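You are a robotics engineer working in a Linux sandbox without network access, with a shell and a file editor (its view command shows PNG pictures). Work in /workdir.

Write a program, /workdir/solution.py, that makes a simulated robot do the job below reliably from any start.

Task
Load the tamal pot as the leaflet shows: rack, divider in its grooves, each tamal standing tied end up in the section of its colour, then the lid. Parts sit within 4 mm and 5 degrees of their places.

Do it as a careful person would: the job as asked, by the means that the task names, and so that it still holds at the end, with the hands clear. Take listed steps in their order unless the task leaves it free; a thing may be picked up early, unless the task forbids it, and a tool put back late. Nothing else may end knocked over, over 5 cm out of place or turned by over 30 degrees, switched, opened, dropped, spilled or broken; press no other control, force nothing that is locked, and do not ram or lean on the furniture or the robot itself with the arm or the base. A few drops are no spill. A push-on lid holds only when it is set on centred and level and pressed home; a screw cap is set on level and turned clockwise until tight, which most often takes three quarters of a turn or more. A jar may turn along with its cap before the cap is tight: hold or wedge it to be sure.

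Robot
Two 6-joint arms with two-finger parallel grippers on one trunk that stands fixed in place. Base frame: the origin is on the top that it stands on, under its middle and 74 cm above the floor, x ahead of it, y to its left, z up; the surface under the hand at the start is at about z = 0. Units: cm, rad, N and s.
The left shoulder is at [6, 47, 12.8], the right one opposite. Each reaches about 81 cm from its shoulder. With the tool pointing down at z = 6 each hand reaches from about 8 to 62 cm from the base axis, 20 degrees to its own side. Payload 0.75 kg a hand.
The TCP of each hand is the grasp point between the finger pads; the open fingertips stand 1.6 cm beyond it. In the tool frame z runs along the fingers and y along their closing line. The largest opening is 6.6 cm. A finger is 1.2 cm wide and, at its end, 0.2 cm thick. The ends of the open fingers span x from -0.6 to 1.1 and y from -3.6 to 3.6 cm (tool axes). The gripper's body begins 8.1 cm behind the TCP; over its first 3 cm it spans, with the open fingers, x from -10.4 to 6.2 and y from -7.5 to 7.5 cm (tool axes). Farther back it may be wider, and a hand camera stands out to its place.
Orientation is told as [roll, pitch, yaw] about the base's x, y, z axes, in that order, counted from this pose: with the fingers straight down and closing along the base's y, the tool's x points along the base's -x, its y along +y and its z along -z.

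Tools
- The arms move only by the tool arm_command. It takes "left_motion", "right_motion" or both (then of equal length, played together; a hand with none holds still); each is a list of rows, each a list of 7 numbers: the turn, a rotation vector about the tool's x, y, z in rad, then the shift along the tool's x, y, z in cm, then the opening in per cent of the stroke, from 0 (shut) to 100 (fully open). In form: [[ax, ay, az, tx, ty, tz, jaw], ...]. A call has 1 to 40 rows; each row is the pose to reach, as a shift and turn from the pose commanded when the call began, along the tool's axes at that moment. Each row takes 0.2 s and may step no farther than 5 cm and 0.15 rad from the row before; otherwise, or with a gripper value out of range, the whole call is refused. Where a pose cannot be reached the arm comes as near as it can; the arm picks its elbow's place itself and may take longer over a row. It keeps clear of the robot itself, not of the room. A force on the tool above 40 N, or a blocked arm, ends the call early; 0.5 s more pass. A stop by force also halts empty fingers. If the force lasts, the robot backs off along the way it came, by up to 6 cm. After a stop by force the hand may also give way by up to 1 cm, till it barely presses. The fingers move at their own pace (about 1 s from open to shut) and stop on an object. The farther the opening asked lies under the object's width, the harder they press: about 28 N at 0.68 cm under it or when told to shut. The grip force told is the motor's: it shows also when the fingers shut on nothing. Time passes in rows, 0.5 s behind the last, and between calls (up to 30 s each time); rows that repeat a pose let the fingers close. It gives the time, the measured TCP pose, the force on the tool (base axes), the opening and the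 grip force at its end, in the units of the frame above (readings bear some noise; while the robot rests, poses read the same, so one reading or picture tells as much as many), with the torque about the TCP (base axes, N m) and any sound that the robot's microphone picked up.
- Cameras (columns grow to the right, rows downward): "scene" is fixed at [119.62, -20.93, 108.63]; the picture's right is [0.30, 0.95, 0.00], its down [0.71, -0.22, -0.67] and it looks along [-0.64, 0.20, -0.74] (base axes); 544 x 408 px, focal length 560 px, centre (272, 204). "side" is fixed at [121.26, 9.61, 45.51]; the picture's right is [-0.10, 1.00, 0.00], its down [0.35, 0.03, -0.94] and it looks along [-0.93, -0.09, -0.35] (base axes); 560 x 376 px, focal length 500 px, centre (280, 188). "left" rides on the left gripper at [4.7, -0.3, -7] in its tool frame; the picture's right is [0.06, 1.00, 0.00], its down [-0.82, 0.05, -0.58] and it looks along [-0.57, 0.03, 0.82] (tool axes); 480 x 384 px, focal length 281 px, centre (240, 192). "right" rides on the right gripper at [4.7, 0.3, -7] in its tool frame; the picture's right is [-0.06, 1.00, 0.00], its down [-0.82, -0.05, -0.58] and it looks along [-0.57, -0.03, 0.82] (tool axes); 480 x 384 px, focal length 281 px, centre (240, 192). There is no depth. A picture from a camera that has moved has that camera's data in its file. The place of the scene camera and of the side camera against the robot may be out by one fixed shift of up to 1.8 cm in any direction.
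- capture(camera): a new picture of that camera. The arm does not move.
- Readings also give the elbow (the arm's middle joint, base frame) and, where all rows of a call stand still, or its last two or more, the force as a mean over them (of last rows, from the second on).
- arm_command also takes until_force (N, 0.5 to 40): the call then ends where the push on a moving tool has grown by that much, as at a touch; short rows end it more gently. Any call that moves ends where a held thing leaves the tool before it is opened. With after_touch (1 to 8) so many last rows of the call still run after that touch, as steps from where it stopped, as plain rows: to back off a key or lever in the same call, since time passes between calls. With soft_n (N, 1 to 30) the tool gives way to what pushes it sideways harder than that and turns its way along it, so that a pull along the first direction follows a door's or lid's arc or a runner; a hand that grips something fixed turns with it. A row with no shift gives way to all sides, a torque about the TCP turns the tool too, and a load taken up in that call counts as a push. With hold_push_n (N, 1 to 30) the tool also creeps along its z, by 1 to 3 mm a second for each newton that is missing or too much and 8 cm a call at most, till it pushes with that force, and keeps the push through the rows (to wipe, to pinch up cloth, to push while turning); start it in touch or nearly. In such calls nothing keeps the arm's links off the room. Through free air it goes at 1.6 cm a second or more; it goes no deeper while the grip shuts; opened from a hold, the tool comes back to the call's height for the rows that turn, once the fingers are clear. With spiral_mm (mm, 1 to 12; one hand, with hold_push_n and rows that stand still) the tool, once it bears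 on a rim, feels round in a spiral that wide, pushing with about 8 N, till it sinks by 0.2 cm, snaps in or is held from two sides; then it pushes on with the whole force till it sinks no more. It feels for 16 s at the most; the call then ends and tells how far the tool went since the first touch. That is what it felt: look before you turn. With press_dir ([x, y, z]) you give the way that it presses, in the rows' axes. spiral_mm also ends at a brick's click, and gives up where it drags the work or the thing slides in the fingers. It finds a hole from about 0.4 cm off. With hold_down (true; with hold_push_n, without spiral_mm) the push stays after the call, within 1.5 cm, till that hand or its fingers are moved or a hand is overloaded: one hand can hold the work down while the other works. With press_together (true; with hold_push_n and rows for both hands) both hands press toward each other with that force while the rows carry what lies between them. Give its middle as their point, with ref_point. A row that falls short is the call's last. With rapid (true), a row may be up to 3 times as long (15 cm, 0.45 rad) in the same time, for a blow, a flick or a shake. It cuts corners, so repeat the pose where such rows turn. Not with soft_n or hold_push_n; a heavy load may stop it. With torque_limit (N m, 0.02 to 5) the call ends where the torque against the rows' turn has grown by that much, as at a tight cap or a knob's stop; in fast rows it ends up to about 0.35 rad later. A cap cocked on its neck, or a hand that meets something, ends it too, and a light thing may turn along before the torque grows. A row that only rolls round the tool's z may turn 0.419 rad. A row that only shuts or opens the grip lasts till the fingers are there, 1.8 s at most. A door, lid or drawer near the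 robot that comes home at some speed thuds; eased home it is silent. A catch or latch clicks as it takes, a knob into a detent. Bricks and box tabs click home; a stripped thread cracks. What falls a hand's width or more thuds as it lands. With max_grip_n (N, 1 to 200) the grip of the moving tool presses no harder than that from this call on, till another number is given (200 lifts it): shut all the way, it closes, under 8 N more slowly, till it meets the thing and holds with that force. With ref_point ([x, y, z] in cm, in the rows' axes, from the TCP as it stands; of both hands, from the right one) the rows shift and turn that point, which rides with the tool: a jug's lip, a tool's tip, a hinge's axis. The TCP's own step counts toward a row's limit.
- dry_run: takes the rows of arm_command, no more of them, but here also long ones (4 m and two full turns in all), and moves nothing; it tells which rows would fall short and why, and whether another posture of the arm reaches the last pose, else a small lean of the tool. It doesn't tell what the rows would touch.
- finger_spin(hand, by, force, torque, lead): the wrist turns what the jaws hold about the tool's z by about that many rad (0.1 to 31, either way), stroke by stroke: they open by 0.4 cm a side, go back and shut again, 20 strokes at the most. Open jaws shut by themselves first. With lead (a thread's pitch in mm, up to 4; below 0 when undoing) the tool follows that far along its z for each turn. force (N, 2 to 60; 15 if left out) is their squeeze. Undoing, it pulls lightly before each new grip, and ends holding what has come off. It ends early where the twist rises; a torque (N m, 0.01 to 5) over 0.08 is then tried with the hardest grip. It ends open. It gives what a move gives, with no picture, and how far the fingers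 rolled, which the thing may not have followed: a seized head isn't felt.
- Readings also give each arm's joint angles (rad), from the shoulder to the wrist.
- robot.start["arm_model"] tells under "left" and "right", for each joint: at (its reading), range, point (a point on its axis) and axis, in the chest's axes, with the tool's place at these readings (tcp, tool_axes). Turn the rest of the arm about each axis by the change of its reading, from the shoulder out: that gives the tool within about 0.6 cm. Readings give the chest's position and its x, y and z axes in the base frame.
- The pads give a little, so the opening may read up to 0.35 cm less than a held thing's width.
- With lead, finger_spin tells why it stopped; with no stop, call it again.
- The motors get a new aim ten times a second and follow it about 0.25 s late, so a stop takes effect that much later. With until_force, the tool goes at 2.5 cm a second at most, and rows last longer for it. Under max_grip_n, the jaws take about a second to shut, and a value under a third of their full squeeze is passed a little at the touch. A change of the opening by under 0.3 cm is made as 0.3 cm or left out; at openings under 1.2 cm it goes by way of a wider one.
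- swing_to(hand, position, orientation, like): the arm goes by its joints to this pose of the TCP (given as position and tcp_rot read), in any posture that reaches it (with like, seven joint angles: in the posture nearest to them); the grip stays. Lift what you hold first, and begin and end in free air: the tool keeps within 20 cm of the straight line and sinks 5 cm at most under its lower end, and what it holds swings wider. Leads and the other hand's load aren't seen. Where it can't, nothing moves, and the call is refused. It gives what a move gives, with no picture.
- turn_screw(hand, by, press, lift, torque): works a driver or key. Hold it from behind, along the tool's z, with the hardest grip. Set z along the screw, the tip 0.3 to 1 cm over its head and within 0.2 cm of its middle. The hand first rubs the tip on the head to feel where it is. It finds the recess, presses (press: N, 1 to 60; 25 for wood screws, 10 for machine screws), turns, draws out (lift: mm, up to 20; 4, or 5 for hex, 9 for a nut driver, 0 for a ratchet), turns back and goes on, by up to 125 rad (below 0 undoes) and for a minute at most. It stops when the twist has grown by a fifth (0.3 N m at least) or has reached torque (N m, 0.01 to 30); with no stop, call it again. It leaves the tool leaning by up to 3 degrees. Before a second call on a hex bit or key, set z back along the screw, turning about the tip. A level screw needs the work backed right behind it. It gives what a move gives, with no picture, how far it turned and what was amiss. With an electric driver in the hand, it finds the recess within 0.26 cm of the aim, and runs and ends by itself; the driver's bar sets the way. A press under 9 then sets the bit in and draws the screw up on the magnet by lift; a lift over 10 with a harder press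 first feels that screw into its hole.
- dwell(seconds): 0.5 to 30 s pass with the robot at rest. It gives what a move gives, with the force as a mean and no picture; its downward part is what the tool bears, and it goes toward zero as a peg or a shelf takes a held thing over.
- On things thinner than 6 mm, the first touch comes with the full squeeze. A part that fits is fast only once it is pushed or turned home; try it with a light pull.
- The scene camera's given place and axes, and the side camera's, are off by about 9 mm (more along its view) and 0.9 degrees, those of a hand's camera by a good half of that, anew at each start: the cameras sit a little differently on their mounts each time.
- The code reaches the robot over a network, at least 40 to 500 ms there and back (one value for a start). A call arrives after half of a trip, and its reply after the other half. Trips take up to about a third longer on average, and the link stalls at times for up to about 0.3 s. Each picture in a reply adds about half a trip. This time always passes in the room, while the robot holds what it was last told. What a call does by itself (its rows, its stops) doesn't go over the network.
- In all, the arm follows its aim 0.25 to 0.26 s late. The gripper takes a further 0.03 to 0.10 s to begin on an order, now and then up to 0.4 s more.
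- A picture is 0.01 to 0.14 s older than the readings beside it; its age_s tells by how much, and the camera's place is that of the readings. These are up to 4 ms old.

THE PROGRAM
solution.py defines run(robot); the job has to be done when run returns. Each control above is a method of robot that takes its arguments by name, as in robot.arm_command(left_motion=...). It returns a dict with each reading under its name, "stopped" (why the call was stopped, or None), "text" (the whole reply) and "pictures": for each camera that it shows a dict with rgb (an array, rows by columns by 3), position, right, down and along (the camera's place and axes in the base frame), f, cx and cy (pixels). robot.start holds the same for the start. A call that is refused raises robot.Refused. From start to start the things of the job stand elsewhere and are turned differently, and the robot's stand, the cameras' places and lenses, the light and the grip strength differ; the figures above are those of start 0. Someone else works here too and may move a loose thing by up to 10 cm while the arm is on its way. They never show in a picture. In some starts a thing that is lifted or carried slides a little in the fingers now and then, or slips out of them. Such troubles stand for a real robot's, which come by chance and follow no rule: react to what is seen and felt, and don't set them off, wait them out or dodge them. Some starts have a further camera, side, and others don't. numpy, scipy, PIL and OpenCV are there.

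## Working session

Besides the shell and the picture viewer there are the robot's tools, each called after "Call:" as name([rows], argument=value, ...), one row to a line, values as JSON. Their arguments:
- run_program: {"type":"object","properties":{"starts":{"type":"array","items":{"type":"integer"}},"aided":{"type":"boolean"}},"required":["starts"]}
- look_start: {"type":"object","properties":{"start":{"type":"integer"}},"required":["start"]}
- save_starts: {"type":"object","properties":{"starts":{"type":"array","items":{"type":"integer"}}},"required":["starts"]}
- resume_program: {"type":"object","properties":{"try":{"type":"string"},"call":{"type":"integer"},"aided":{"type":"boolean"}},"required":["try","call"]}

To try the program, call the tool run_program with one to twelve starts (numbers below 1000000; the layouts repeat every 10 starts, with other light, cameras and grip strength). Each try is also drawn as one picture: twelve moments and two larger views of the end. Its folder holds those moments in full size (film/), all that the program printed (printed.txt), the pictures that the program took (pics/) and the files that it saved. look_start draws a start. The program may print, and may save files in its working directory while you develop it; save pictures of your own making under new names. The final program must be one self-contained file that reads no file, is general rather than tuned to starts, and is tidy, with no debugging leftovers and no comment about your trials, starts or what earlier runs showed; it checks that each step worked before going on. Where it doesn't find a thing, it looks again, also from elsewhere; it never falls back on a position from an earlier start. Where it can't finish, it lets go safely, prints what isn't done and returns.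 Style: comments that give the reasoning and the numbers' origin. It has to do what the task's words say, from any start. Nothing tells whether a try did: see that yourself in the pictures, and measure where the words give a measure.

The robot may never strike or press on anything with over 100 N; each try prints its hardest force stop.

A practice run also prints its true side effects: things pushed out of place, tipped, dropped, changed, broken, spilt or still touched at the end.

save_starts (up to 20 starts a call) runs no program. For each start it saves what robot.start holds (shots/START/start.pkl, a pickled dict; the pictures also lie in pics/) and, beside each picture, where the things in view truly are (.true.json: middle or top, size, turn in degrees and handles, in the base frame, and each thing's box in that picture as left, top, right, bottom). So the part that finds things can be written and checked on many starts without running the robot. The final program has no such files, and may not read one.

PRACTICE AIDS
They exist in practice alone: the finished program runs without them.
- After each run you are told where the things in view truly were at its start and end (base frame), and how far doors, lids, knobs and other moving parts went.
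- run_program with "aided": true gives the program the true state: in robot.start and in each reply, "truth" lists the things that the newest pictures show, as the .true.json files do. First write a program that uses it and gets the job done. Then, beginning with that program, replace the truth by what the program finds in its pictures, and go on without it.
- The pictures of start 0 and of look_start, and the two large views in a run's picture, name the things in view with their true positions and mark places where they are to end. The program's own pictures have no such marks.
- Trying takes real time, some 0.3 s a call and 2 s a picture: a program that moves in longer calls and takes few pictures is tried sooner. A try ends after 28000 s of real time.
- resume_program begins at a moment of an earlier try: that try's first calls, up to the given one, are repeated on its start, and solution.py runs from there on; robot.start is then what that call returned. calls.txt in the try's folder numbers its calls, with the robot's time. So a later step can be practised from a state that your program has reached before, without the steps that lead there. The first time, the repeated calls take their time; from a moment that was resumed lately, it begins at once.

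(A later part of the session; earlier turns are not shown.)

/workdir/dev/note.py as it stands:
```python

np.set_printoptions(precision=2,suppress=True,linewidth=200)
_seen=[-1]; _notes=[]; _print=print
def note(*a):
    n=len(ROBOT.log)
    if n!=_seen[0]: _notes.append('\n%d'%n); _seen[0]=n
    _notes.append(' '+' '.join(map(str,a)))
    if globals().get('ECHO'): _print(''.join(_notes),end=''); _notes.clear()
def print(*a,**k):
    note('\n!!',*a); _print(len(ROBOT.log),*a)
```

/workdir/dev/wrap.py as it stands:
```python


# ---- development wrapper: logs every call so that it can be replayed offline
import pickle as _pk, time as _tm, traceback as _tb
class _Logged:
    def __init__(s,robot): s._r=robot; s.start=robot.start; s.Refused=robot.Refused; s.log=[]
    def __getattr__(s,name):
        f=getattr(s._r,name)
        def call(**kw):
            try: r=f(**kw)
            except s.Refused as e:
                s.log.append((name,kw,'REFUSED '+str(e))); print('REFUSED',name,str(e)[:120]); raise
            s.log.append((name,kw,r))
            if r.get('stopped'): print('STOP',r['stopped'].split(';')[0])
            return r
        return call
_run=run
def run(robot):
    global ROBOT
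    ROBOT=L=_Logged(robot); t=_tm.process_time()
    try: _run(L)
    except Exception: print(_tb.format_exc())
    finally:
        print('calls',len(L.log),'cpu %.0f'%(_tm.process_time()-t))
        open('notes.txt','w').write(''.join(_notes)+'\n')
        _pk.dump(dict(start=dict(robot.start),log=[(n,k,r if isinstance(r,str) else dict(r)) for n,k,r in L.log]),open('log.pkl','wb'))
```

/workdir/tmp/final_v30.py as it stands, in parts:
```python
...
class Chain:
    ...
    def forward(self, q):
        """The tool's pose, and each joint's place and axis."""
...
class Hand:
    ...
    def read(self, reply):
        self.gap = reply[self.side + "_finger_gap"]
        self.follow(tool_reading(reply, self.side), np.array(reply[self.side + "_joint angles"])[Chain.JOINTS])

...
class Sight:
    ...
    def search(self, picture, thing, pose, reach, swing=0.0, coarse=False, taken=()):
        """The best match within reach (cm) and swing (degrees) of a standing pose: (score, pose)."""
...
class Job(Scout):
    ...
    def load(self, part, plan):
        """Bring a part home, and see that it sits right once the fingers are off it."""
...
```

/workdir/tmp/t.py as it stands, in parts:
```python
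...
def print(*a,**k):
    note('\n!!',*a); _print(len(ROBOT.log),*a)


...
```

View /workdir/tmp/m.png

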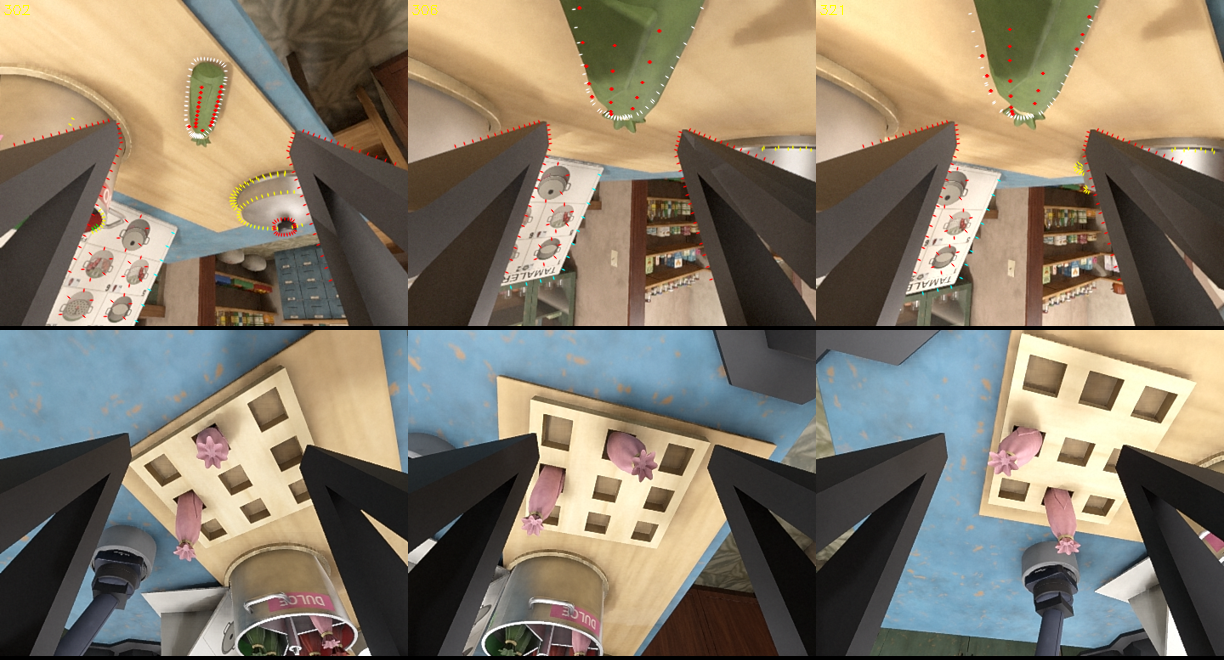

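```bash
cd /workdir && cat > tmp/selfc.py <<'EOF'
import sys,pickle,glob,re,numpy as np
G={}; exec(open('/workdir/tmp/final_v30.py').read(),G)
Pose,UP,norm=G['Pose'],G['UP'],G['norm']
np.set_printoptions(precision=1,suppress=True)
def measures(ch,q,gap):
    tool,j,ax=ch.forward(q); A=G['Arm']
    f=A.FINGER+[0,gap/2,0,0]; h=np.vstack([f,f*[1,-1,1,1],A.PALM]); c=tool(h[:,:3])
    sh,el=j[1],j[2]
    base=norm((c-sh)[:,:2])-h[:,3]
    d=el-sh; t=np.clip((c-sh)@d/(d@d),0,1); up=norm(c-sh-t[:,None]*d)-h[:,3]
    return base.min(),int(base.argmin()),c[base.argmin(),2],up.min(),int(up.argmin())
ok=[]
for run in sorted(glob.glob('/workdir/runs/03[1-3]*'))+sorted(glob.glob('/workdir/runs/029*')):
    try: D=pickle.load(open(run+'/log.pkl','rb'))
    except FileNotFoundError: continue
    ch={s:G['Chain'](D['start'],s) for s in('left','right')}; last=None
    for i,(n,k,r) in enumerate(D['log']):
        if n!='arm_command' or isinstance(r,str): continue
        s='left' if 'left_motion' in k else 'right'; q=np.array(r[s+'_joint angles'])[G['Chain'].JOINTS]
        m=measures(ch[s],q,r[s+'_finger_gap'])
        if 'out of reach' in r['text']:
            why=re.search(r'\(row \d+: (.*?)\)',r['text']); 
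            if last is None or norm(q-last)>0.05: print(run[-10:],i+1,s,np.array(m),q,why and why.group(1)[:70])
            last=q
        else: ok.append((m[0],m[3],'029' in run))
ok=np.array(ok); print('ok base',np.percentile(ok[:,0],[0,.1,1,5]),'upper',np.percentile(ok[:,1],[0,.1,1,5]))
o=ok[ok[:,2]>0]; print('normal base',np.percentile(o[:,0],[0,.1,1,5]),'upper',np.percentile(o[:,1],[0,.1,1,5]))
EOF
python3 tmp/selfc.py
```

```text
032_start7 419 left [ 9.6  9.  11.2  9.7 10. ] [ 2.3 -0.2  2.6 -0.7  1.2 -1. ] the arm would meet the robot's body; short by 0.6 cm and 0.0 rad
032_start7 433 left [ 4.3 10.  16.9  5.4 10. ] [ 2.3 -0.9  2.8 -0.6  1.2 -1.1] the arm would meet the robot's body; short by 0.9 cm and 0.07 rad
032_start7 439 left [ 4.  10.  17.6  5.6 10. ] [ 2.4 -0.9  2.8 -0.6  1.2 -1.1] the arm would meet the robot's body; short by 2.2 cm and 0.052 rad
032_start7 445 left [ 3.9 10.  17.9  5.7 10. ] [ 2.4 -0.9  2.8 -0.7  1.3 -1.1] the arm would meet the robot's body; short by 2.4 cm and 0.017 rad
33_start12 688 left [ 6.1 14.  13.4  6.2 14. ] [ 1.6 -0.9  2.8 -0.4  0.6 -2.5] the arm would meet the robot's body; short by 0.6 cm and 0.0 rad
033_start3 363 left [ 6.1 10.  15.2  6.4 10. ] [ 2.3 -0.5  2.8 -0.8  1.2 -1. ] the arm would meet the robot's body; short by 0.8 cm and 0.0 rad
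033_start3 377 left [ 5.  12.  16.7  5.7 12. ] [ 2.6 -0.5  2.8 -0.9  1.5  2.4] the arm would meet the robot's body; short by 2.0 cm and 0.017 rad
033_start3 388 left [ 5.9 10.  16.6  6.7 10. ] [ 2.2 -0.6  2.7 -0.5  1.2 -1.2] the arm would meet the robot's body; short by 1.0 cm and 0.0 rad
033_start3 402 left [ 4.8 12.  16.9  5.5 12. ] [ 2.6 -0.5  2.8 -0.9  1.5  2.4] the arm would meet the robot's body; short by 2.0 cm and 0.017 rad
033_start3 409 left [ 4.2 10.  16.5  5.2 10. ] [ 2.2 -0.8  2.8 -0.6  1.2 -1. ] the arm would meet the robot's body; short by 0.2 cm and 0.07 rad
033_start3 415 left [ 5.2 16.  19.7  6.2 12. ] [ 2.4 -0.9  2.9 -0.9  1.2  1.9] the arm would meet the robot's body; short by 0.1 cm and 0.07 rad
033_start3 434 left [ 0.4 14.  29.1  4.2  5. ] [ 0.8 -0.9  2.5  0.2  1.9 -2.9] the arm would meet the robot's body; short by 0.4 cm and 0.0 rad
ok base [ 2.7  3.8 10.3 14.8] upper [ 5.6  6.8 12.1 16.4]
normal base [10.7 10.9 11.2 15. ] upper [12.1 12.1 12.6 17.2]
```

```bash
cd /workdir && ls && wc -l src/* && cat final.sh mk.sh && cat dev/ed.py
```

```text
dev
final.sh
mk.sh
mont.py
pics
runs
shots
solution.py
src
start0
summ.py
tmp
    10 src/p0_doc.py
   156 src/p1_geom.py
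   132 src/p2_state.py
   400 src/p3_shapes.py
   402 src/p4_sight.py
   178 src/p5_arm.py
   212 src/p6_plan.py
   288 src/p7_scout.py
   336 src/p8_job.py
  2114 total
#!/bin/sh
# the clean program: sources without the debug lines
cd /workdir; cat src/p[0-9]*.py | grep -v '#D$' > solution.py
#!/bin/sh
# mk.sh [file...]: sources + given files + logging wrapper
cd /workdir; cat src/p[1-9]*.py "$@" dev/note.py dev/wrap.py > solution.py
def sub(f,a,b,n=1):
    f='/workdir/src/'+f if '/' not in f else f
    s=open(f).read(); assert s.count(a)>=1,(f,a); open(f,'w').write(s.replace(a,b) if n==0 else s.replace(a,b,n))
def between(f,a,b,new):
    f='/workdir/src/'+f if '/' not in f else f
    s=open(f).read(); i=s.index(a); j=s.index(b,i) if b else len(s); open(f,'w').write(s[:i]+new+s[j:])
```

```bash
cd /workdir && cat src/p0_doc* src/p1_geom* src/p2_state* src/p3_shapes*
```

```text
"""Load the tamal pot as its leaflet shows: rack, divider, the green, red and pink tamales, lid.

The fits leave about a millimetre, while the arms' readings are off by several millimetres and
degrees. So nothing is placed by the readings alone. The outlines of the known shapes are fitted to
the pictures, which finds the things and calibrates the arms and cameras in one estimate. One hand
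carries a part while the other watches it from the side; every grip, descent and release is
checked, and after any trouble the hands are freed, the part is looked for and the step begins anew.

Lengths are in cm and angles in degrees, except for joint angles and rotation vectors (rad).
"""
import collections
import contextlib
import functools
import itertools

import cv2
import numpy as np
from scipy import ndimage
from scipy.spatial.transform import Rotation

UP = np.array([0.0, 0.0, 1.0])
FINGERS_DOWN = np.diag([-1.0, 1.0, -1.0])   # the tool's axes at roll, pitch and yaw 0
BOARD = 1.2                                 # height of the work board's top


class Failed(Exception):
    """A step did not work; it may be begun anew."""


class Missing(Exception):
    """A thing has been looked for everywhere in vain."""


# ---------------------------------------------------------------- geometry

def turn(v):
    """Rotation matrix of a rotation vector."""
    return cv2.Rodrigues(np.asarray(v, float))[0]


def turn_z(degrees):
    return turn(UP * np.radians(degrees))


def turn_vector(R):
    return Rotation.from_matrix(R).as_rotvec()


def heading(degrees):
    return turn_z(degrees)[:, 0]


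def bearing(v):
    return np.degrees(np.arctan2(v[1], v[0]))


def wrap(degrees, period=360.0):
    return (degrees + period / 2) % period - period / 2


def norm(v):
    return np.linalg.norm(v, axis=-1)


def unit(v):
    return v / np.maximum(norm(v), 1e-9)[..., None]


class Pose:
    """Axes R (as columns) and origin t; a @ b chains two poses, a(points) maps points."""

    def __init__(self, R=np.eye(3), t=(0, 0, 0)):
        self.R, self.t = np.array(R, float), np.array(t, float)

    def __matmul__(self, other):
        return Pose(self.R @ other.R, self(other.t))

    def __call__(self, points):
        return np.asarray(points, float) @ self.R.T + self.t

    def inverse(self):
        return Pose(self.R.T, -self.R.T @ self.t)

    def shifted(self, by):
        return Pose(self.R, self.t + by)

    def swung(self, by, point):
        """The pose turned by a rotation vector about a point of the room."""
        return Pose(t=point) @ Pose(turn(by)) @ self.shifted(-point)

    def toward(self, other, part):
        """The pose that part of the way to another."""
        return Pose(self.R @ turn(turn_vector(self.R.T @ other.R) * part), self.t + (other.t - self.t) * part)

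    @property
    def yaw(self):
        return bearing(self.R[:, 0])

    @property
    def tilt(self):
        return np.degrees(np.arccos(np.clip(self.R[2, 2], -1, 1)))


def grid(*lines):
    """All points with one coordinate from each line."""
    return np.stack(np.meshgrid(*lines, indexing="ij"), axis=-1).reshape(-1, len(lines)).astype(float)


def passes(eye, points, balls, beyond=False):
    """Which sight lines to the points, or on beyond them, meet one of the balls (x, y, z, radius)."""
    along = unit(points - eye) @ (balls[:, :3] - eye).T
    meets = (norm(balls[:, :3] - eye) ** 2 - along ** 2 < balls[:, 3] ** 2) & (along > 0)
    return np.any(meets & (beyond | (along < norm(points - eye)[:, None])), axis=1)


def nearest_rotation(M):
    u, _, vt = np.linalg.svd(M)
    return u @ vt


def tool_axes(yaw, lean):
    """Fingers down and leaning toward the heading yaw; the closing line stays level."""
    return turn_z(yaw) @ turn([0, -np.radians(lean), 0]) @ FINGERS_DOWN


def tool_reading(reply, side):
    R = Rotation.from_euler("xyz", reply[side + "_tcp_rot"]).as_matrix()
    return Pose(R @ FINGERS_DOWN, reply[side + "_position"])


class Chain:
    """An arm's six joints (the robot lists a seventh that never turns), from its own model."""
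    JOINTS = [0, 1, 3, 4, 5, 6]

    def __init__(self, start, side):
        model = start["arm_model"][side]
        chest = Pose(nearest_rotation(np.array(start["chest axes"]).T), start["chest position"])
        self.at = np.array(model["at"])[self.JOINTS]
        self.low, self.high = np.array(model["range"])[self.JOINTS].T
        self.points = chest(np.array(model["point"])[self.JOINTS])
        self.axes = unit(np.array(model["axis"])[self.JOINTS] @ chest.R.T)
        self.tool = chest @ Pose(nearest_rotation(np.array(model["tool_axes"]).T), model["tcp"])
        self.shoulder, self.wrist = self.points[1], self.tool.inverse()(self.points[4])
        self.length = norm(self.points[2] - self.points[1]) + norm(self.points[4] - self.points[2])

    def forward(self, q):
        """The tool's pose, and each joint's place and axis."""
        R, t = np.eye(3), np.zeros(3)
        points, axes = np.empty((6, 3)), np.empty((6, 3))
        for j in range(6):
            points[j], axes[j] = R @ self.points[j] + t, R @ self.axes[j]
            R = R @ turn(self.axes[j] * (q[j] - self.at[j]))
            t = points[j] - R @ self.points[j]
        return Pose(R, t) @ self.tool, points, axes

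    def inverse(self, pose, q):
        """Joint angles near q that reach the pose, or None. A radian weighs as much as the hand's 20 cm."""
        for _ in range(30):
            now, points, axes = self.forward(q)
            miss = np.r_[pose.t - now.t, 20 * turn_vector(pose.R @ now.R.T)]
            if np.abs(miss).max() < 0.005:
                return q
            J = np.vstack([np.cross(axes, now.t - points).T, 20 * axes.T])
            step = np.linalg.solve(J.T @ J + 0.2 * np.eye(6), J.T @ miss)
            q = np.clip(q + step * min(1, 0.5 / np.abs(step).max()), self.low, self.high)
        return None


# ---------------------------------------------------------------- what is known, and how well

class Belief:
    """One Gaussian over all unknowns: the joints' errors, the cameras' seats and the things' poses.

    Every picture refines it (an iterated Kalman filter), so looking at a thing of known shape
    both finds that thing and calibrates the arm that carries the camera.
    """

    def __init__(self):
        self.x, self.P = np.zeros(0), np.zeros((0, 0))

    def add(self, spread):
        block = slice(len(self.x), len(self.x) + len(spread))
        self.x, self.P = np.pad(self.x, (0, len(spread))), np.pad(self.P, (0, len(spread)))
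        self.forget(block, spread)
        return block

    def forget(self, block, spread):
        self.x[block], self.P[block], self.P[:, block] = 0, 0, 0
        self.P[block, block] = np.diag(np.square(spread))

    def fade(self, block, keep, spread):
        """Let a block drift: it keeps that share of its value and tends toward the given spread."""
        self.x[block] *= keep
        self.P[block] *= keep
        self.P[:, block] *= keep
        self.P[block, block] += np.diag(np.square(spread)) * (1 - keep ** 2)


def spread_of(shift, tilt, yaw):
    """Spreads of a pose from cm (one number, or x, y and z) and degrees."""
    return np.r_[np.broadcast_to(shift, 3), np.radians([tilt, tilt, yaw])]


class Frame:
    """An uncertain pose in the room, or on its parent: a hand or another frame."""

    def __init__(self, belief, pose, spread, parent=None):
        self.belief, self.block = belief, belief.add(spread)
        self.seat(pose, spread, parent)

    def seat(self, pose, spread, parent=None):
        self.guess, self.parent = pose, parent
        self.belief.forget(self.block, spread)

    def reorient(self, R, spread):
        """Take these axes, and keep what is known of the place."""
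        self.guess = Pose(R, self.guess.t)
        self.belief.forget(slice(self.block.start + 3, self.block.stop), spread[3:])

    def loosen(self, spread):
        self.belief.P[self.block, self.block] += np.diag(np.square(spread))

    @property
    def local(self):
        x = self.belief.x[self.block]
        return Pose(turn(x[3:]) @ self.guess.R, self.guess.t + x[:3])

    @property
    def pose(self):
        return self.locate()[0]

    def locate(self):
        """The pose in the room, and the twist (turn, shift at the origin) that each unknown gives it."""
        above, twists = self.parent.locate() if self.parent else (Pose(), np.zeros((6, len(self.belief.x))))
        pose = above @ self.local
        twists[:, self.block] = np.block([[np.zeros((3, 3)), above.R], [above.R, np.cross(pose.t, above.R.T).T]])
        return pose, twists


class Hand:
    """Where a hand truly is, given its motors' readings q.

    The tool lies up to 6 degrees from where it is read. That is modelled per joint as a fixed
    offset, a sag that grows with the weight's lever, and a rest that holds only near one posture.
    """
    OFFSET = np.radians([1.0, 1.5, 1.5, 2.0, 2.0, 2.0])
    SAG = np.radians([0.01, 0.02, 0.03, 0.08, 0.08, 0.01])      # per cm of lever
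    REST = np.radians([0.12, 0.15, 0.2, 0.4, 0.4, 0.3])

    def __init__(self, belief, start, side):
        self.belief, self.side, self.chain = belief, side, Chain(start, side)
        self.offset, self.sag, self.rest = (belief.add(s) for s in (self.OFFSET, self.SAG, self.REST))
        self.q = self.chain.at
        self.read(start)
        self.mount = tool_reading(start, side).inverse() @ camera_reading(start["pictures"][side])
        # The camera sits about 3.3 mm and a third of a degree off its given place, in each axis.
        self.camera = Frame(belief, self.mount, spread_of(0.35, 0.35, 0.35), self)

    def read(self, reply):
        self.gap = reply[self.side + "_finger_gap"]
        self.follow(tool_reading(reply, self.side), np.array(reply[self.side + "_joint angles"])[Chain.JOINTS])

    def follow(self, tool, q):
        """Take the angles from the tool's reading, which has more digits than theirs."""
        exact = self.chain.inverse(tool, q)
        q = q if exact is None else exact
        self.belief.fade(self.rest, np.exp(-norm(q - self.q) / 2.0), self.REST)
        self.q = q

    def levers(self, q):
        """Gravity's lever about each joint; the weight is taken to lie at the last joint."""
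        _, points, axes = self.chain.forward(q)
        return np.sum(np.cross(points[5] - points, -UP) * axes, axis=1)

    def errors(self, q):
        x = self.belief.x
        return x[self.offset] + x[self.sag] * self.levers(q) + x[self.rest]

    def locate(self):
        pose, points, axes = self.chain.forward(self.q + self.errors(self.q))
        per_joint = np.vstack([axes.T, np.cross(points, axes).T])
        twists = np.zeros((6, len(self.belief.x)))
        twists[:, self.offset] = twists[:, self.rest] = per_joint
        twists[:, self.sag] = per_joint * self.levers(self.q)
        return pose, twists

    @property
    def pose(self):
        return self.locate()[0]

    def angles_for(self, pose, near):
        """The motor readings at which the tool truly has this pose, or None."""
        q = self.chain.inverse(pose, near)
        return None if q is None else q - self.errors(q - self.errors(q))


def camera_reading(data):
    return Pose(nearest_rotation(np.array([data["right"], data["down"], data["along"]]).T), data["position"])


# ---------------------------------------------------------------- the things' shapes

# How a piece of outline shows. For the steps, "inside" is the side away from its outward vector.
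# A husk has an edge and patches of its colour; for these two, the colour's number is added.
ANY, DARK, BRIGHT, REDDISH, GREENISH, LINE, HUSK_EDGE, DOT, HUSK = 0, 1, 2, 3, 4, 5, 6, 9, 10
COLOURS = ("green", "red", "pink")          # the leaflet's order; also anticlockwise round the pot


class Outline:
    """Points of a thing's outline with their tangent, outward vector, kind and the curve they belong to."""

    def __init__(self, curves):
        self.points, self.tangents, self.outward = (
            np.vstack([np.broadcast_to(c[k], c[0].shape) for c in curves]) for k in range(3))
        self.kind = np.concatenate([np.full(len(c[0]), c[3]) for c in curves])
        self.curve = np.concatenate([np.full(len(c[0]), i) for i, c in enumerate(curves)])

    def keep(self, mask):
        for name, value in vars(self).items():
            setattr(self, name, value[mask])
        return self


def ring(radius, z, angles):
    a = np.radians(angles)
    return np.c_[radius * np.cos(a), radius * np.sin(a), np.full(len(a), z)]


def arc(radius, z, count, out, up, kind, start=0.0, end=360.0):
    """A level arc; its outward vector has the parts out (radial) and up."""
    angles = start + (end - start) * (np.arange(count) + 0.5) / count
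    return ring(radius, z, angles), ring(1, 0, angles + 90), ring(out, up, angles), kind


def stroke(a, b, count, outward, kind):
    a, b = np.array(a, float), np.array(b, float)
    return a + (b - a) * (np.arange(count)[:, None] + 0.5) / count, b - a, np.array(outward, float), kind


def dots(points, kind=DOT):
    return np.array(points, float), np.array([1.0, 0, 0]), np.array([0, 1.0, 0]), kind


def flanks(eye, radius, low, high, count, kind):
    """The two sides of an upright cylinder, as seen from the eye."""
    half = np.degrees(np.arccos(min(1.0, radius / norm(eye[:2]))))
    sides = [heading(bearing(eye) + sign * half) for sign in (-1, 1)]
    return [stroke(radius * s + low * UP, radius * s + high * UP, count, s, kind) for s in sides]


def facing(eye, radius):
    """The span of bearings in which the outer side of an upright cylinder faces the eye."""
    half = np.degrees(np.arccos(min(1.0, radius / norm(eye[:2]))))
    return bearing(eye) - half, bearing(eye) + half


class Thing:
    """A thing of known shape. Its origin is the middle of its foot.

    Its dimensions were measured once from hand-camera pictures; where it stands is never assumed.
    TUBES (radius, bottom, top), DISCS (radius, height) and PLATES (bearing, length, height) lie
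    just inside its surface and tell what it hides from view. BULK (x, y, top, radius) lists
    upright cylinders that cover it, for the arms to avoid.
    """
    TUBES = DISCS = PLATES = BULK = ()
    SYMMETRY = 0.0          # the turn after which it looks the same; 0 for a round thing
    SPAN = 7.0              # how far out the marks lie that show its turn
    GIRTH = 6.0             # two things' middles stand at least the sum of this apart
    GROUND = BOARD
    ROUGH = 0.04            # how far its true outline strays from the one drawn here
    SCORE, SHARE = 0.3, 0.45    # the least that a true sighting reaches in the search and in the fit

    def __init__(self, name):
        self.name, self.frame = name, None
        self.origin = None      # the pose that it was last taken from

    @property
    def pose(self):
        return self.frame.pose

    def sunk(self, pose):
        """The height in its own frame up to which its outline isn't to be counted on."""
< truncated lines 383-443 >
...lf.LEANS)):
            yield self.hold(turned, lean, self.PINCH), 0.1 * rank

    def hover(self, pose, hold):
        """The tool's pose drawn up from a hold, in the plane of its fingers, till their tips are above the part."""
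        tool = pose @ hold
        way = UP - tool.R[:, 1] * tool.R[2, 1]
        return tool.shifted(way / way[2] * max(self.HOVER, self.cylinders(pose)[:, 2].max() + 2.4 - tool.t[2]))

    def opening(self, hold):
        return self.OPENING

    def seats(self, yaw, hold):
        """Its right poses in the pot's frame, for a part that now has that yaw there."""
        return [Pose(turn_z(yaw + by), self.REST * UP) for by in (0, -60, 60)]

    def is_home(self, pose):
        """The task allows 4 mm and 5 degrees; a little is left for the measuring error."""
        return norm(pose.t[:2]) < 0.34 and abs(pose.t[2] - self.REST) < 0.3 and pose.tilt < 3


class Pot(Thing):
    """x points to the middle of the green band; the grooves lie midway between the bands."""
    SYMMETRY = 360.0
    HEIGHT, BEAD, BEAD_Z, FLOOR = 11.5, 8.93, 11.44, 0.4
    BAND_R, BAND_LOW, BAND_HIGH, BAND_HALF = 8.49, 9.05, 11.29, 45.1
    TUBES = ((8.65, 0.0, 11.5),)
    BULK = [(*p, 1.0) for p in ring(9.4, 11.6, np.arange(0, 360, 10))] + [(x, y, 10.5, 2) for x in (-2, 2) for y in (-10, 10)]

    def outline(self, eye):
        curves = [arc(self.BEAD, self.BEAD_Z, 60, 1, 0, ANY)]
        for k, colour in enumerate(COLOURS):
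            kind = GREENISH if colour == "green" else REDDISH
            start, end = 120 * k - self.BAND_HALF, 120 * k + self.BAND_HALF
            curves += [arc(self.BAND_R, self.BAND_HIGH, 18, 0, 1, kind, start, end),
                       arc(self.BAND_R, self.BAND_LOW, 18, 0, -1, kind, start, end)]
            for angle, side in ((start, -90), (end, 90)):
                at = self.BAND_R * heading(angle)
                curves.append(stroke(at + (self.BAND_LOW + 0.3) * UP, at + (self.BAND_HIGH - 0.3) * UP, 4,
                                     heading(angle + side), kind))
        outline = Outline(curves)
        # A band shows only from well inside its wall's plane.
        square_on = np.sum(unit(eye - outline.points) * -unit(outline.points * [1, 1, 0]), axis=1) > 0.15
        return outline.keep(square_on | (outline.curve == 0))


class Rack(Part):
    SYMMETRY = 60.0
    DECK, RADIUS, POST, HEIGHT = 2.64, 7.78, 0.4, 12.5
    HOLES = (2.17, 4.19, 6.21)      # rings of 6, 12 and 18
    TUBES, DISCS = ((0.38, 2.6, 12.4),), ((7.6, 2.55),)
    BULK = ((0, 0, DECK, RADIUS), (0, 0, HEIGHT, POST))
    PINCH, HOLD_YAW, GAPS, OPENING = (0, 0, 11.0), 0, (0.5, 0.95), 3.2
    STAGES, REST, PLAY = (Stage(12.8), Stage(6.5), Stage(1.4)), Pot.FLOOR, 0.13

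    def outline(self, eye):
        holes = [ring(r, self.DECK, np.arange(0, 360, 60 / (k + 1))) for k, r in enumerate(self.HOLES)]
        return Outline([dots(np.vstack(holes)), arc(self.RADIUS, self.DECK, 30, 1, 0, ANY)]
                       + flanks(eye, self.POST, 6.0, self.HEIGHT - 0.5, 6, ANY))


class Divider(Part):
    """x runs along a vane."""
    SYMMETRY, GIRTH = 120.0, 2.0
    LENGTH, VANE, HUB, HEIGHT = 8.46, 7.4, 0.88, 9.2
    TUBES, PLATES = ((0.8, 0.0, 9.15),), tuple((a, 8.35, 7.3) for a in (0, 120, 240))
    BULK = [(0, 0, HEIGHT, HUB)] + [(*p, 0.6) for r in range(2, 9) for p in ring(r, 7.4, (0, 120, 240))]
    # Flat pads on a vane fix its turn, which the round hub would not.
    PINCH, HOLD_YAW, HOLD_TURNS, LEANS = (2.3, 0, 6.7), 180, (0, 120, 240), (25, 30, 20, 35, 15)
    GAPS, OPENING = (0.04, 0.35), 2.2
    # The hub meets the post at 12.9, the vanes meet the rim at 11.5 and the grooves at 9.95, each with about
    # 1.2 mm of play, which is the arm's own scatter. It circles onto the post and into the grooves. At the
    # rim it dips the two far vanes in first, leans them on the wall, and so brings the near one in.
    STAGES = (Stage(13.8, -0.04, on_post=True), Stage(12.35, -0.04, circle=0.1, on_post=True),
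              Stage(12.2, -0.25, 4, watched=False), Stage(11.25, -0.25, 4), Stage(11.25, 0.3, 4, watched=False),
              Stage(10.7, 0.15), Stage(9.0, circle=0.1), Stage(4.2))
    REST, AIM = Pot.FLOOR + Rack.DECK, 0.09

    def seats(self, yaw, hold):
        return [Pose(turn_z(groove), self.REST * UP) for groove in (60, 180, 300)]

    def is_home(self, pose):
        return super().is_home(pose) and abs(wrap(pose.yaw - 60, 120)) < 3

    def outline(self, eye):
        curves = [dots([self.HEIGHT * UP]), arc(self.HUB, self.HEIGHT, 10, 1, 0, BRIGHT)]
        curves += flanks(eye, self.HUB, self.VANE + 0.2, self.HEIGHT - 0.3, 3, ANY)
        for angle in (0, 120, 240):
            way, across = heading(angle), heading(angle + 90)
            face = 0.1 * across * np.sign(eye @ across)
            tip = self.LENGTH * way
            curves += [stroke(1.2 * way + self.VANE * UP, tip + self.VANE * UP, 12, across, LINE),
                       stroke(tip + 0.3 * UP, tip + (self.VANE - 0.3) * UP, 8, way, ANY),
                       stroke(way + face, tip + face, 8, -UP, ANY)]
        return Outline(curves)


class Lid(Part):
    FLANGE, FLANGE_Z, FOOT, SHOULDER, SHOULDER_Z = 8.82, 1.17, 8.14, 7.61, 4.08
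    KNOB, KNOB_LOW, HEIGHT = 1.48, 6.12, 7.42
    TUBES, DISCS = ((7.8, 1.2, 2.5), (7.5, 2.5, 4.0), (1.2, 6.2, 7.3)), ((7.5, 3.95), (4.0, 5.0), (1.2, 7.3))
    BULK = ((0, 0, SHOULDER_Z + 0.4, FLANGE), (0, 0, 5.4, 5.5), (0, 0, HEIGHT, KNOB))
    # A flat hand reaches far with the upper arm held high.
    PINCH, HOLD_YAW, LEANS, GAPS, OPENING = (0, 0, 6.8), 0, (50, 55, 45, 60, 35, 25), (2.55, 3.4), 5.0
    STAGES, REST = (Stage(14.8), Stage(12.2)), 10.53

    def outline(self, eye):
        near = facing(eye, self.KNOB)
        return Outline([arc(self.FLANGE, self.FLANGE_Z, 48, 1, 0, ANY),
                        arc(self.FOOT, self.FLANGE_Z, 48, 1, 0, ANY),
                        arc(self.SHOULDER, self.SHOULDER_Z, 48, 1, 0, ANY),
                        arc(self.KNOB, self.KNOB_LOW, 8, 1, -1, DARK, *near),
                        arc(self.KNOB, self.HEIGHT, 10, 1, 1, DARK, near[1], near[0] + 360)]
                       + flanks(eye, self.KNOB, self.KNOB_LOW + 0.2, self.HEIGHT - 0.2, 3, DARK))


class Tamal(Part):
    """x runs along the wider side. All sections are rounded boxes of the same proportions."""
    SYMMETRY, SPAN, GIRTH, ROUGH, SCORE, SHARE = 180.0, 0.5, 1.3, 0.09, 0.22, 0.38
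    HEIGHT, FRILL, TIE, TIE_Z, SLIM = 10.1, 1.05, 0.85, 9.0, np.array([1.0, 0.85, 1.0])
    PROFILE = ((0.0, 1.5), (0.8, 1.66), (2.5, 1.7), (4.5, 1.65), (6.0, 1.6), (7.0, 1.48), (7.6, 1.34), (8.8, 0.87))
    POCKET = 2.0            # how deep it stands in the tray
    TUBES, DISCS = ((1.25, 0.3, 6.8), (0.7, 6.8, 10.0)), ((1.05, 10.1), (1.2, 6.6))
    BULK = [(0, 0, z, 1.7) for z in (1.5, 3.5, 5.5, 7.5)] + [(0, 0, 10.3, 1.35)]
    # The fingertips take its shoulder across the wider side, which leaves room for its neighbours in
    # a row. The force stays below the 7 N that dent food.
    PINCH, PAD = (0, 0, 8.25), np.array([0.45, 0.0, 1.25])
    HOLD_YAW, HOLD_TURNS, LEANS = 90, (0, 180), (15, 20, 10, 25, 30, 0, 35)
    GAPS, OPENING, FORCE, HOVER, LIFT = (1.7, 3.8), 3.8, 6.5, 3.5, 11.5
    # Down in the pot, its neighbours and their mirror images confuse its outline, so it goes by feel there.
    STAGES, ATTEMPTS, REST, HANG = (Stage(14.6), Stage(4.3, watched=False)), 3, Divider.REST, 0.8
    # The leaflet's row of three, from the section's middle line; about 5 mm from each other and the vanes.
    SLOTS = ((4.62, -3.42), (3.9, 0.0), (4.62, 3.42))

    def __init__(self, colour):
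        super().__init__(colour + " tamal")
        self.colour, self.number = colour, COLOURS.index(colour)
        self.section, self.slot = Pose(turn_z(120 * self.number)), None
        # The body's skin as a grid, by height and bearing, from PROFILE's heights and half widths.
        z = np.linspace(0, self.PROFILE[-1][0], 15)[:, None, None]
        section = ring(1, 0, np.arange(0, 360, 12))
        section *= self.SLIM * np.sum(np.abs(section) ** 2.6, axis=1, keepdims=True) ** (-1 / 2.6)
        self.skin = np.interp(z, *np.array(self.PROFILE).T) * section + z * UP
        self.normals = unit(np.cross(np.roll(self.skin, -1, 1) - np.roll(self.skin, 1, 1), np.gradient(self.skin, axis=0)))

    def holds(self):
        yield from super().holds()
        # It is round enough to be taken at any turn, if need be.
        for turned, lean in itertools.product(range(0, 360, 30), (0, 15, 30, -15)):
            yield self.hold(turned, lean, self.PINCH), 6.0

    def rescue_holds(self):
        """Holds from all sides, with the fingertips well past its axis; its ends have to stay clear of the palm."""
        # Held off its centre of weight, at 4.5, a lying tamal swings, and from its shoulder it then slips.
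        swing = 1.5 * np.sin(np.radians(self.pose.tilt)) ** 2
        for turned, lean, height in itertools.product(range(0, 360, 15), range(-165, 181, 15), (8.25, 6.5, 4.5, 2.0)):
            hold = self.hold(turned, lean, height * UP) @ Pose(t=0.45 * UP)
            if hold.inverse()([0 * UP, self.HEIGHT * UP])[:, 2].min() > -4.8:
                yield hold, min(2.0, abs(wrap(turned, 180)) / 15) + abs(height - 6) / 2 + swing * (height - 4.5) ** 2

    def opening(self, hold):
        """The body is wider than the shoulder."""
        return self.OPENING if hold(self.PAD)[2] > 7.5 else self.OPENING + 1.2

    def seats(self, yaw, hold):
        """The fingers open across the row."""
        return [self.section @ Pose(turn_z(by - bearing(hold.R[:, 1])), (*self.slot, self.REST)) for by in (0, 180)]

    def is_home(self, pose):
        miss = self.section.inverse()(pose.t) - (*self.slot, self.REST)
        return norm(miss[:2]) < 0.7 and abs(miss[2]) < 0.7 and pose.tilt < 6

    def outline(self, eye):
        skin, normals, edge = self.skin, self.normals, HUSK_EDGE + self.number
        square = np.sum(normals * (eye - skin), axis=-1)
        # The flanks lie where the skin turns away from the eye: going round it, or, seen end on, along it.
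        curves = []
        for axis, sign in ((1, 1), (1, -1), (0, np.sign(eye[2]))):
            next_skin, next_normals, next_square = (np.roll(a, -1, axis) for a in (skin, normals, square))
            crossing = (sign * square < 0) & (sign * next_square >= 0)
            crossing[-1] &= bool(axis)
            part = (square[crossing] / (square - next_square)[crossing])[:, None]
            points = skin[crossing] + part * (next_skin - skin)[crossing]
            outward = normals[crossing] + part * (next_normals - normals)[crossing]
            curves.append((points, np.cross(outward, eye - points), outward, edge))
        rim, near = square[0] * np.sign(eye[2]) > 0.3 * norm(eye), bearing(eye)
        curves.append((skin[0, rim], np.cross(normals[0, rim], UP), normals[0, rim] - UP, edge))
        for points, *rest in (arc(self.FRILL, self.HEIGHT, 12, 1, 1, edge),
                              arc(self.TIE, self.TIE_Z, 10, 0, 1, edge, near - 55, near + 55),
                              arc(self.TIE, self.TIE_Z + 0.27, 8, 0, -1, edge, near - 50, near + 50)):
            curves.append((points * self.SLIM, *rest))
        shown = square[2:-2, ::3] > 0.3 * square[2:-2].max(axis=1, keepdims=True).clip(0)
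        curves.append(dots(skin[2:-2, ::3][shown][::2], HUSK + self.number))
        outline = Outline(curves)
        # The frill's edge doesn't show against the tamal's own husk.
        lost = (outline.curve == 4) & self.hides(eye, outline.points + 12 * unit(outline.points - eye))
        return outline.keep(~lost)

    def sunk(self, pose):
        """The tray may hide its foot, unless it has fallen over or is in a hand or in the pot."""
        return self.POCKET if pose.tilt < 45 and not (self.frame and self.frame.parent) else super().sunk(pose)


class Leaflet(Thing):
    """An A3 sheet that leans back from its lower edge; x points out of its face. It is only to be avoided."""
    SYMMETRY, SPAN, GIRTH, GROUND, ROUGH = 360.0, 21.0, 0.0, 0.0, 0.6
    TOP = np.array([-13.5, 0.0, 26.5])
    # Its drawings are dark ovals: place across and up the sheet, half width, half height.
    DRAWINGS = ([(y, 22.0, 2.5, 3.0) for y in (-15, -5, 5, 15)] + [(y, 13.2, 2.5, 3.0) for y in (-15, -5, 5)]
                + [(-10, 5.0, 3.1, 3.8), (10, 4.7, 3.4, 3.4)])
    BULK = [(-13.5 * k / 5, y, 26.5 * k / 5, 2.0) for k in range(1, 6) for y in range(-21, 22, 3)]
    berth = 1.0     # it stands that much higher where a corner rests on the board

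    def cylinders(self, pose):
        return super().cylinders(pose) + [0, 0, self.berth, 0]

    def outline(self, eye):
        sheet = np.array([[0, 1, 0], unit(self.TOP), [0, 0, 0]])
        left, right = -self.SPAN * sheet[0], self.SPAN * sheet[0]
        curves = [stroke(left + self.TOP, right + self.TOP, 12, self.TOP, BRIGHT)]
        curves += [stroke(end, end + self.TOP, 8, end, BRIGHT) for end in (left, right)]
        points, tangents, outward, _ = arc(1, 0, 6, 1, 0, DARK)
        for across, up, width, height in self.DRAWINGS:
            curves.append(((points * [width, height, 0] + [across, up, 0]) @ sheet, tangents @ sheet, outward @ sheet, DARK))
        outline = Outline(curves)
        return outline.keep(np.full(len(outline.points), unit(eye) @ np.cross(sheet[0], sheet[1]) > 0.35))


class Fingers(Thing):
    """The fingers' outline in the tool's frame: the hand camera's yardstick for its own seat."""
    # Corners of the finger at +y, with y from its gripping face: the tip's two ends, then points up
    # the edge on the camera's side and up the far edge.
    TIP_NEAR, TIP_FAR, EDGE_NEAR, EDGE_FAR = (0.96, 0.0, 1.5), (-0.02, 0.0, 1.5), (1.61, 1.55, -1.5), (-1.62, 0.44, -2.9)
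    TIP_THICK = 0.17

    def __init__(self, hand):
        super().__init__("fingers")
        self.frame = hand

    def corners(self, points, side):
        return (np.array(points, float) + [0, self.frame.gap / 2, 0]) * [1, side, 1]

    def outline(self, eye):
        curves = []
        for side in (-1, 1):
            near, far, up_near, up_far = self.corners([self.TIP_NEAR, self.TIP_FAR, self.EDGE_NEAR, self.EDGE_FAR], side)
            curves += [stroke(near + [0, side * self.TIP_THICK, 0], up_near, 14, (1, 0, 1), DARK),
                       stroke(near, far, 5, (0, -side, 0), DARK), stroke(far, up_far, 14, (0, -side, 0), DARK)]
        return Outline(curves)

    def solids(self):
        """Convex pieces that cover what the camera sees of the fingers."""
        blade = [self.TIP_NEAR, self.TIP_FAR, (0.96, 0.2, 1.5), (2.1, 2.7, -3.6), (2.1, 0.5, -3.6),
                 (-3.6, 0.9, -8.0), (-3.6, 6.0, -8.0), (0.0, 6.0, -6.0)]
        knuckle = [(x, y, z) for x, z in ((2.75, -3.3), (3.1, -4.6), (0.0, -7.5)) for y in (0.55, 4.0)]
        return [self.corners(piece, side) for piece in (blade, knuckle) for side in (-1, 1)]
```

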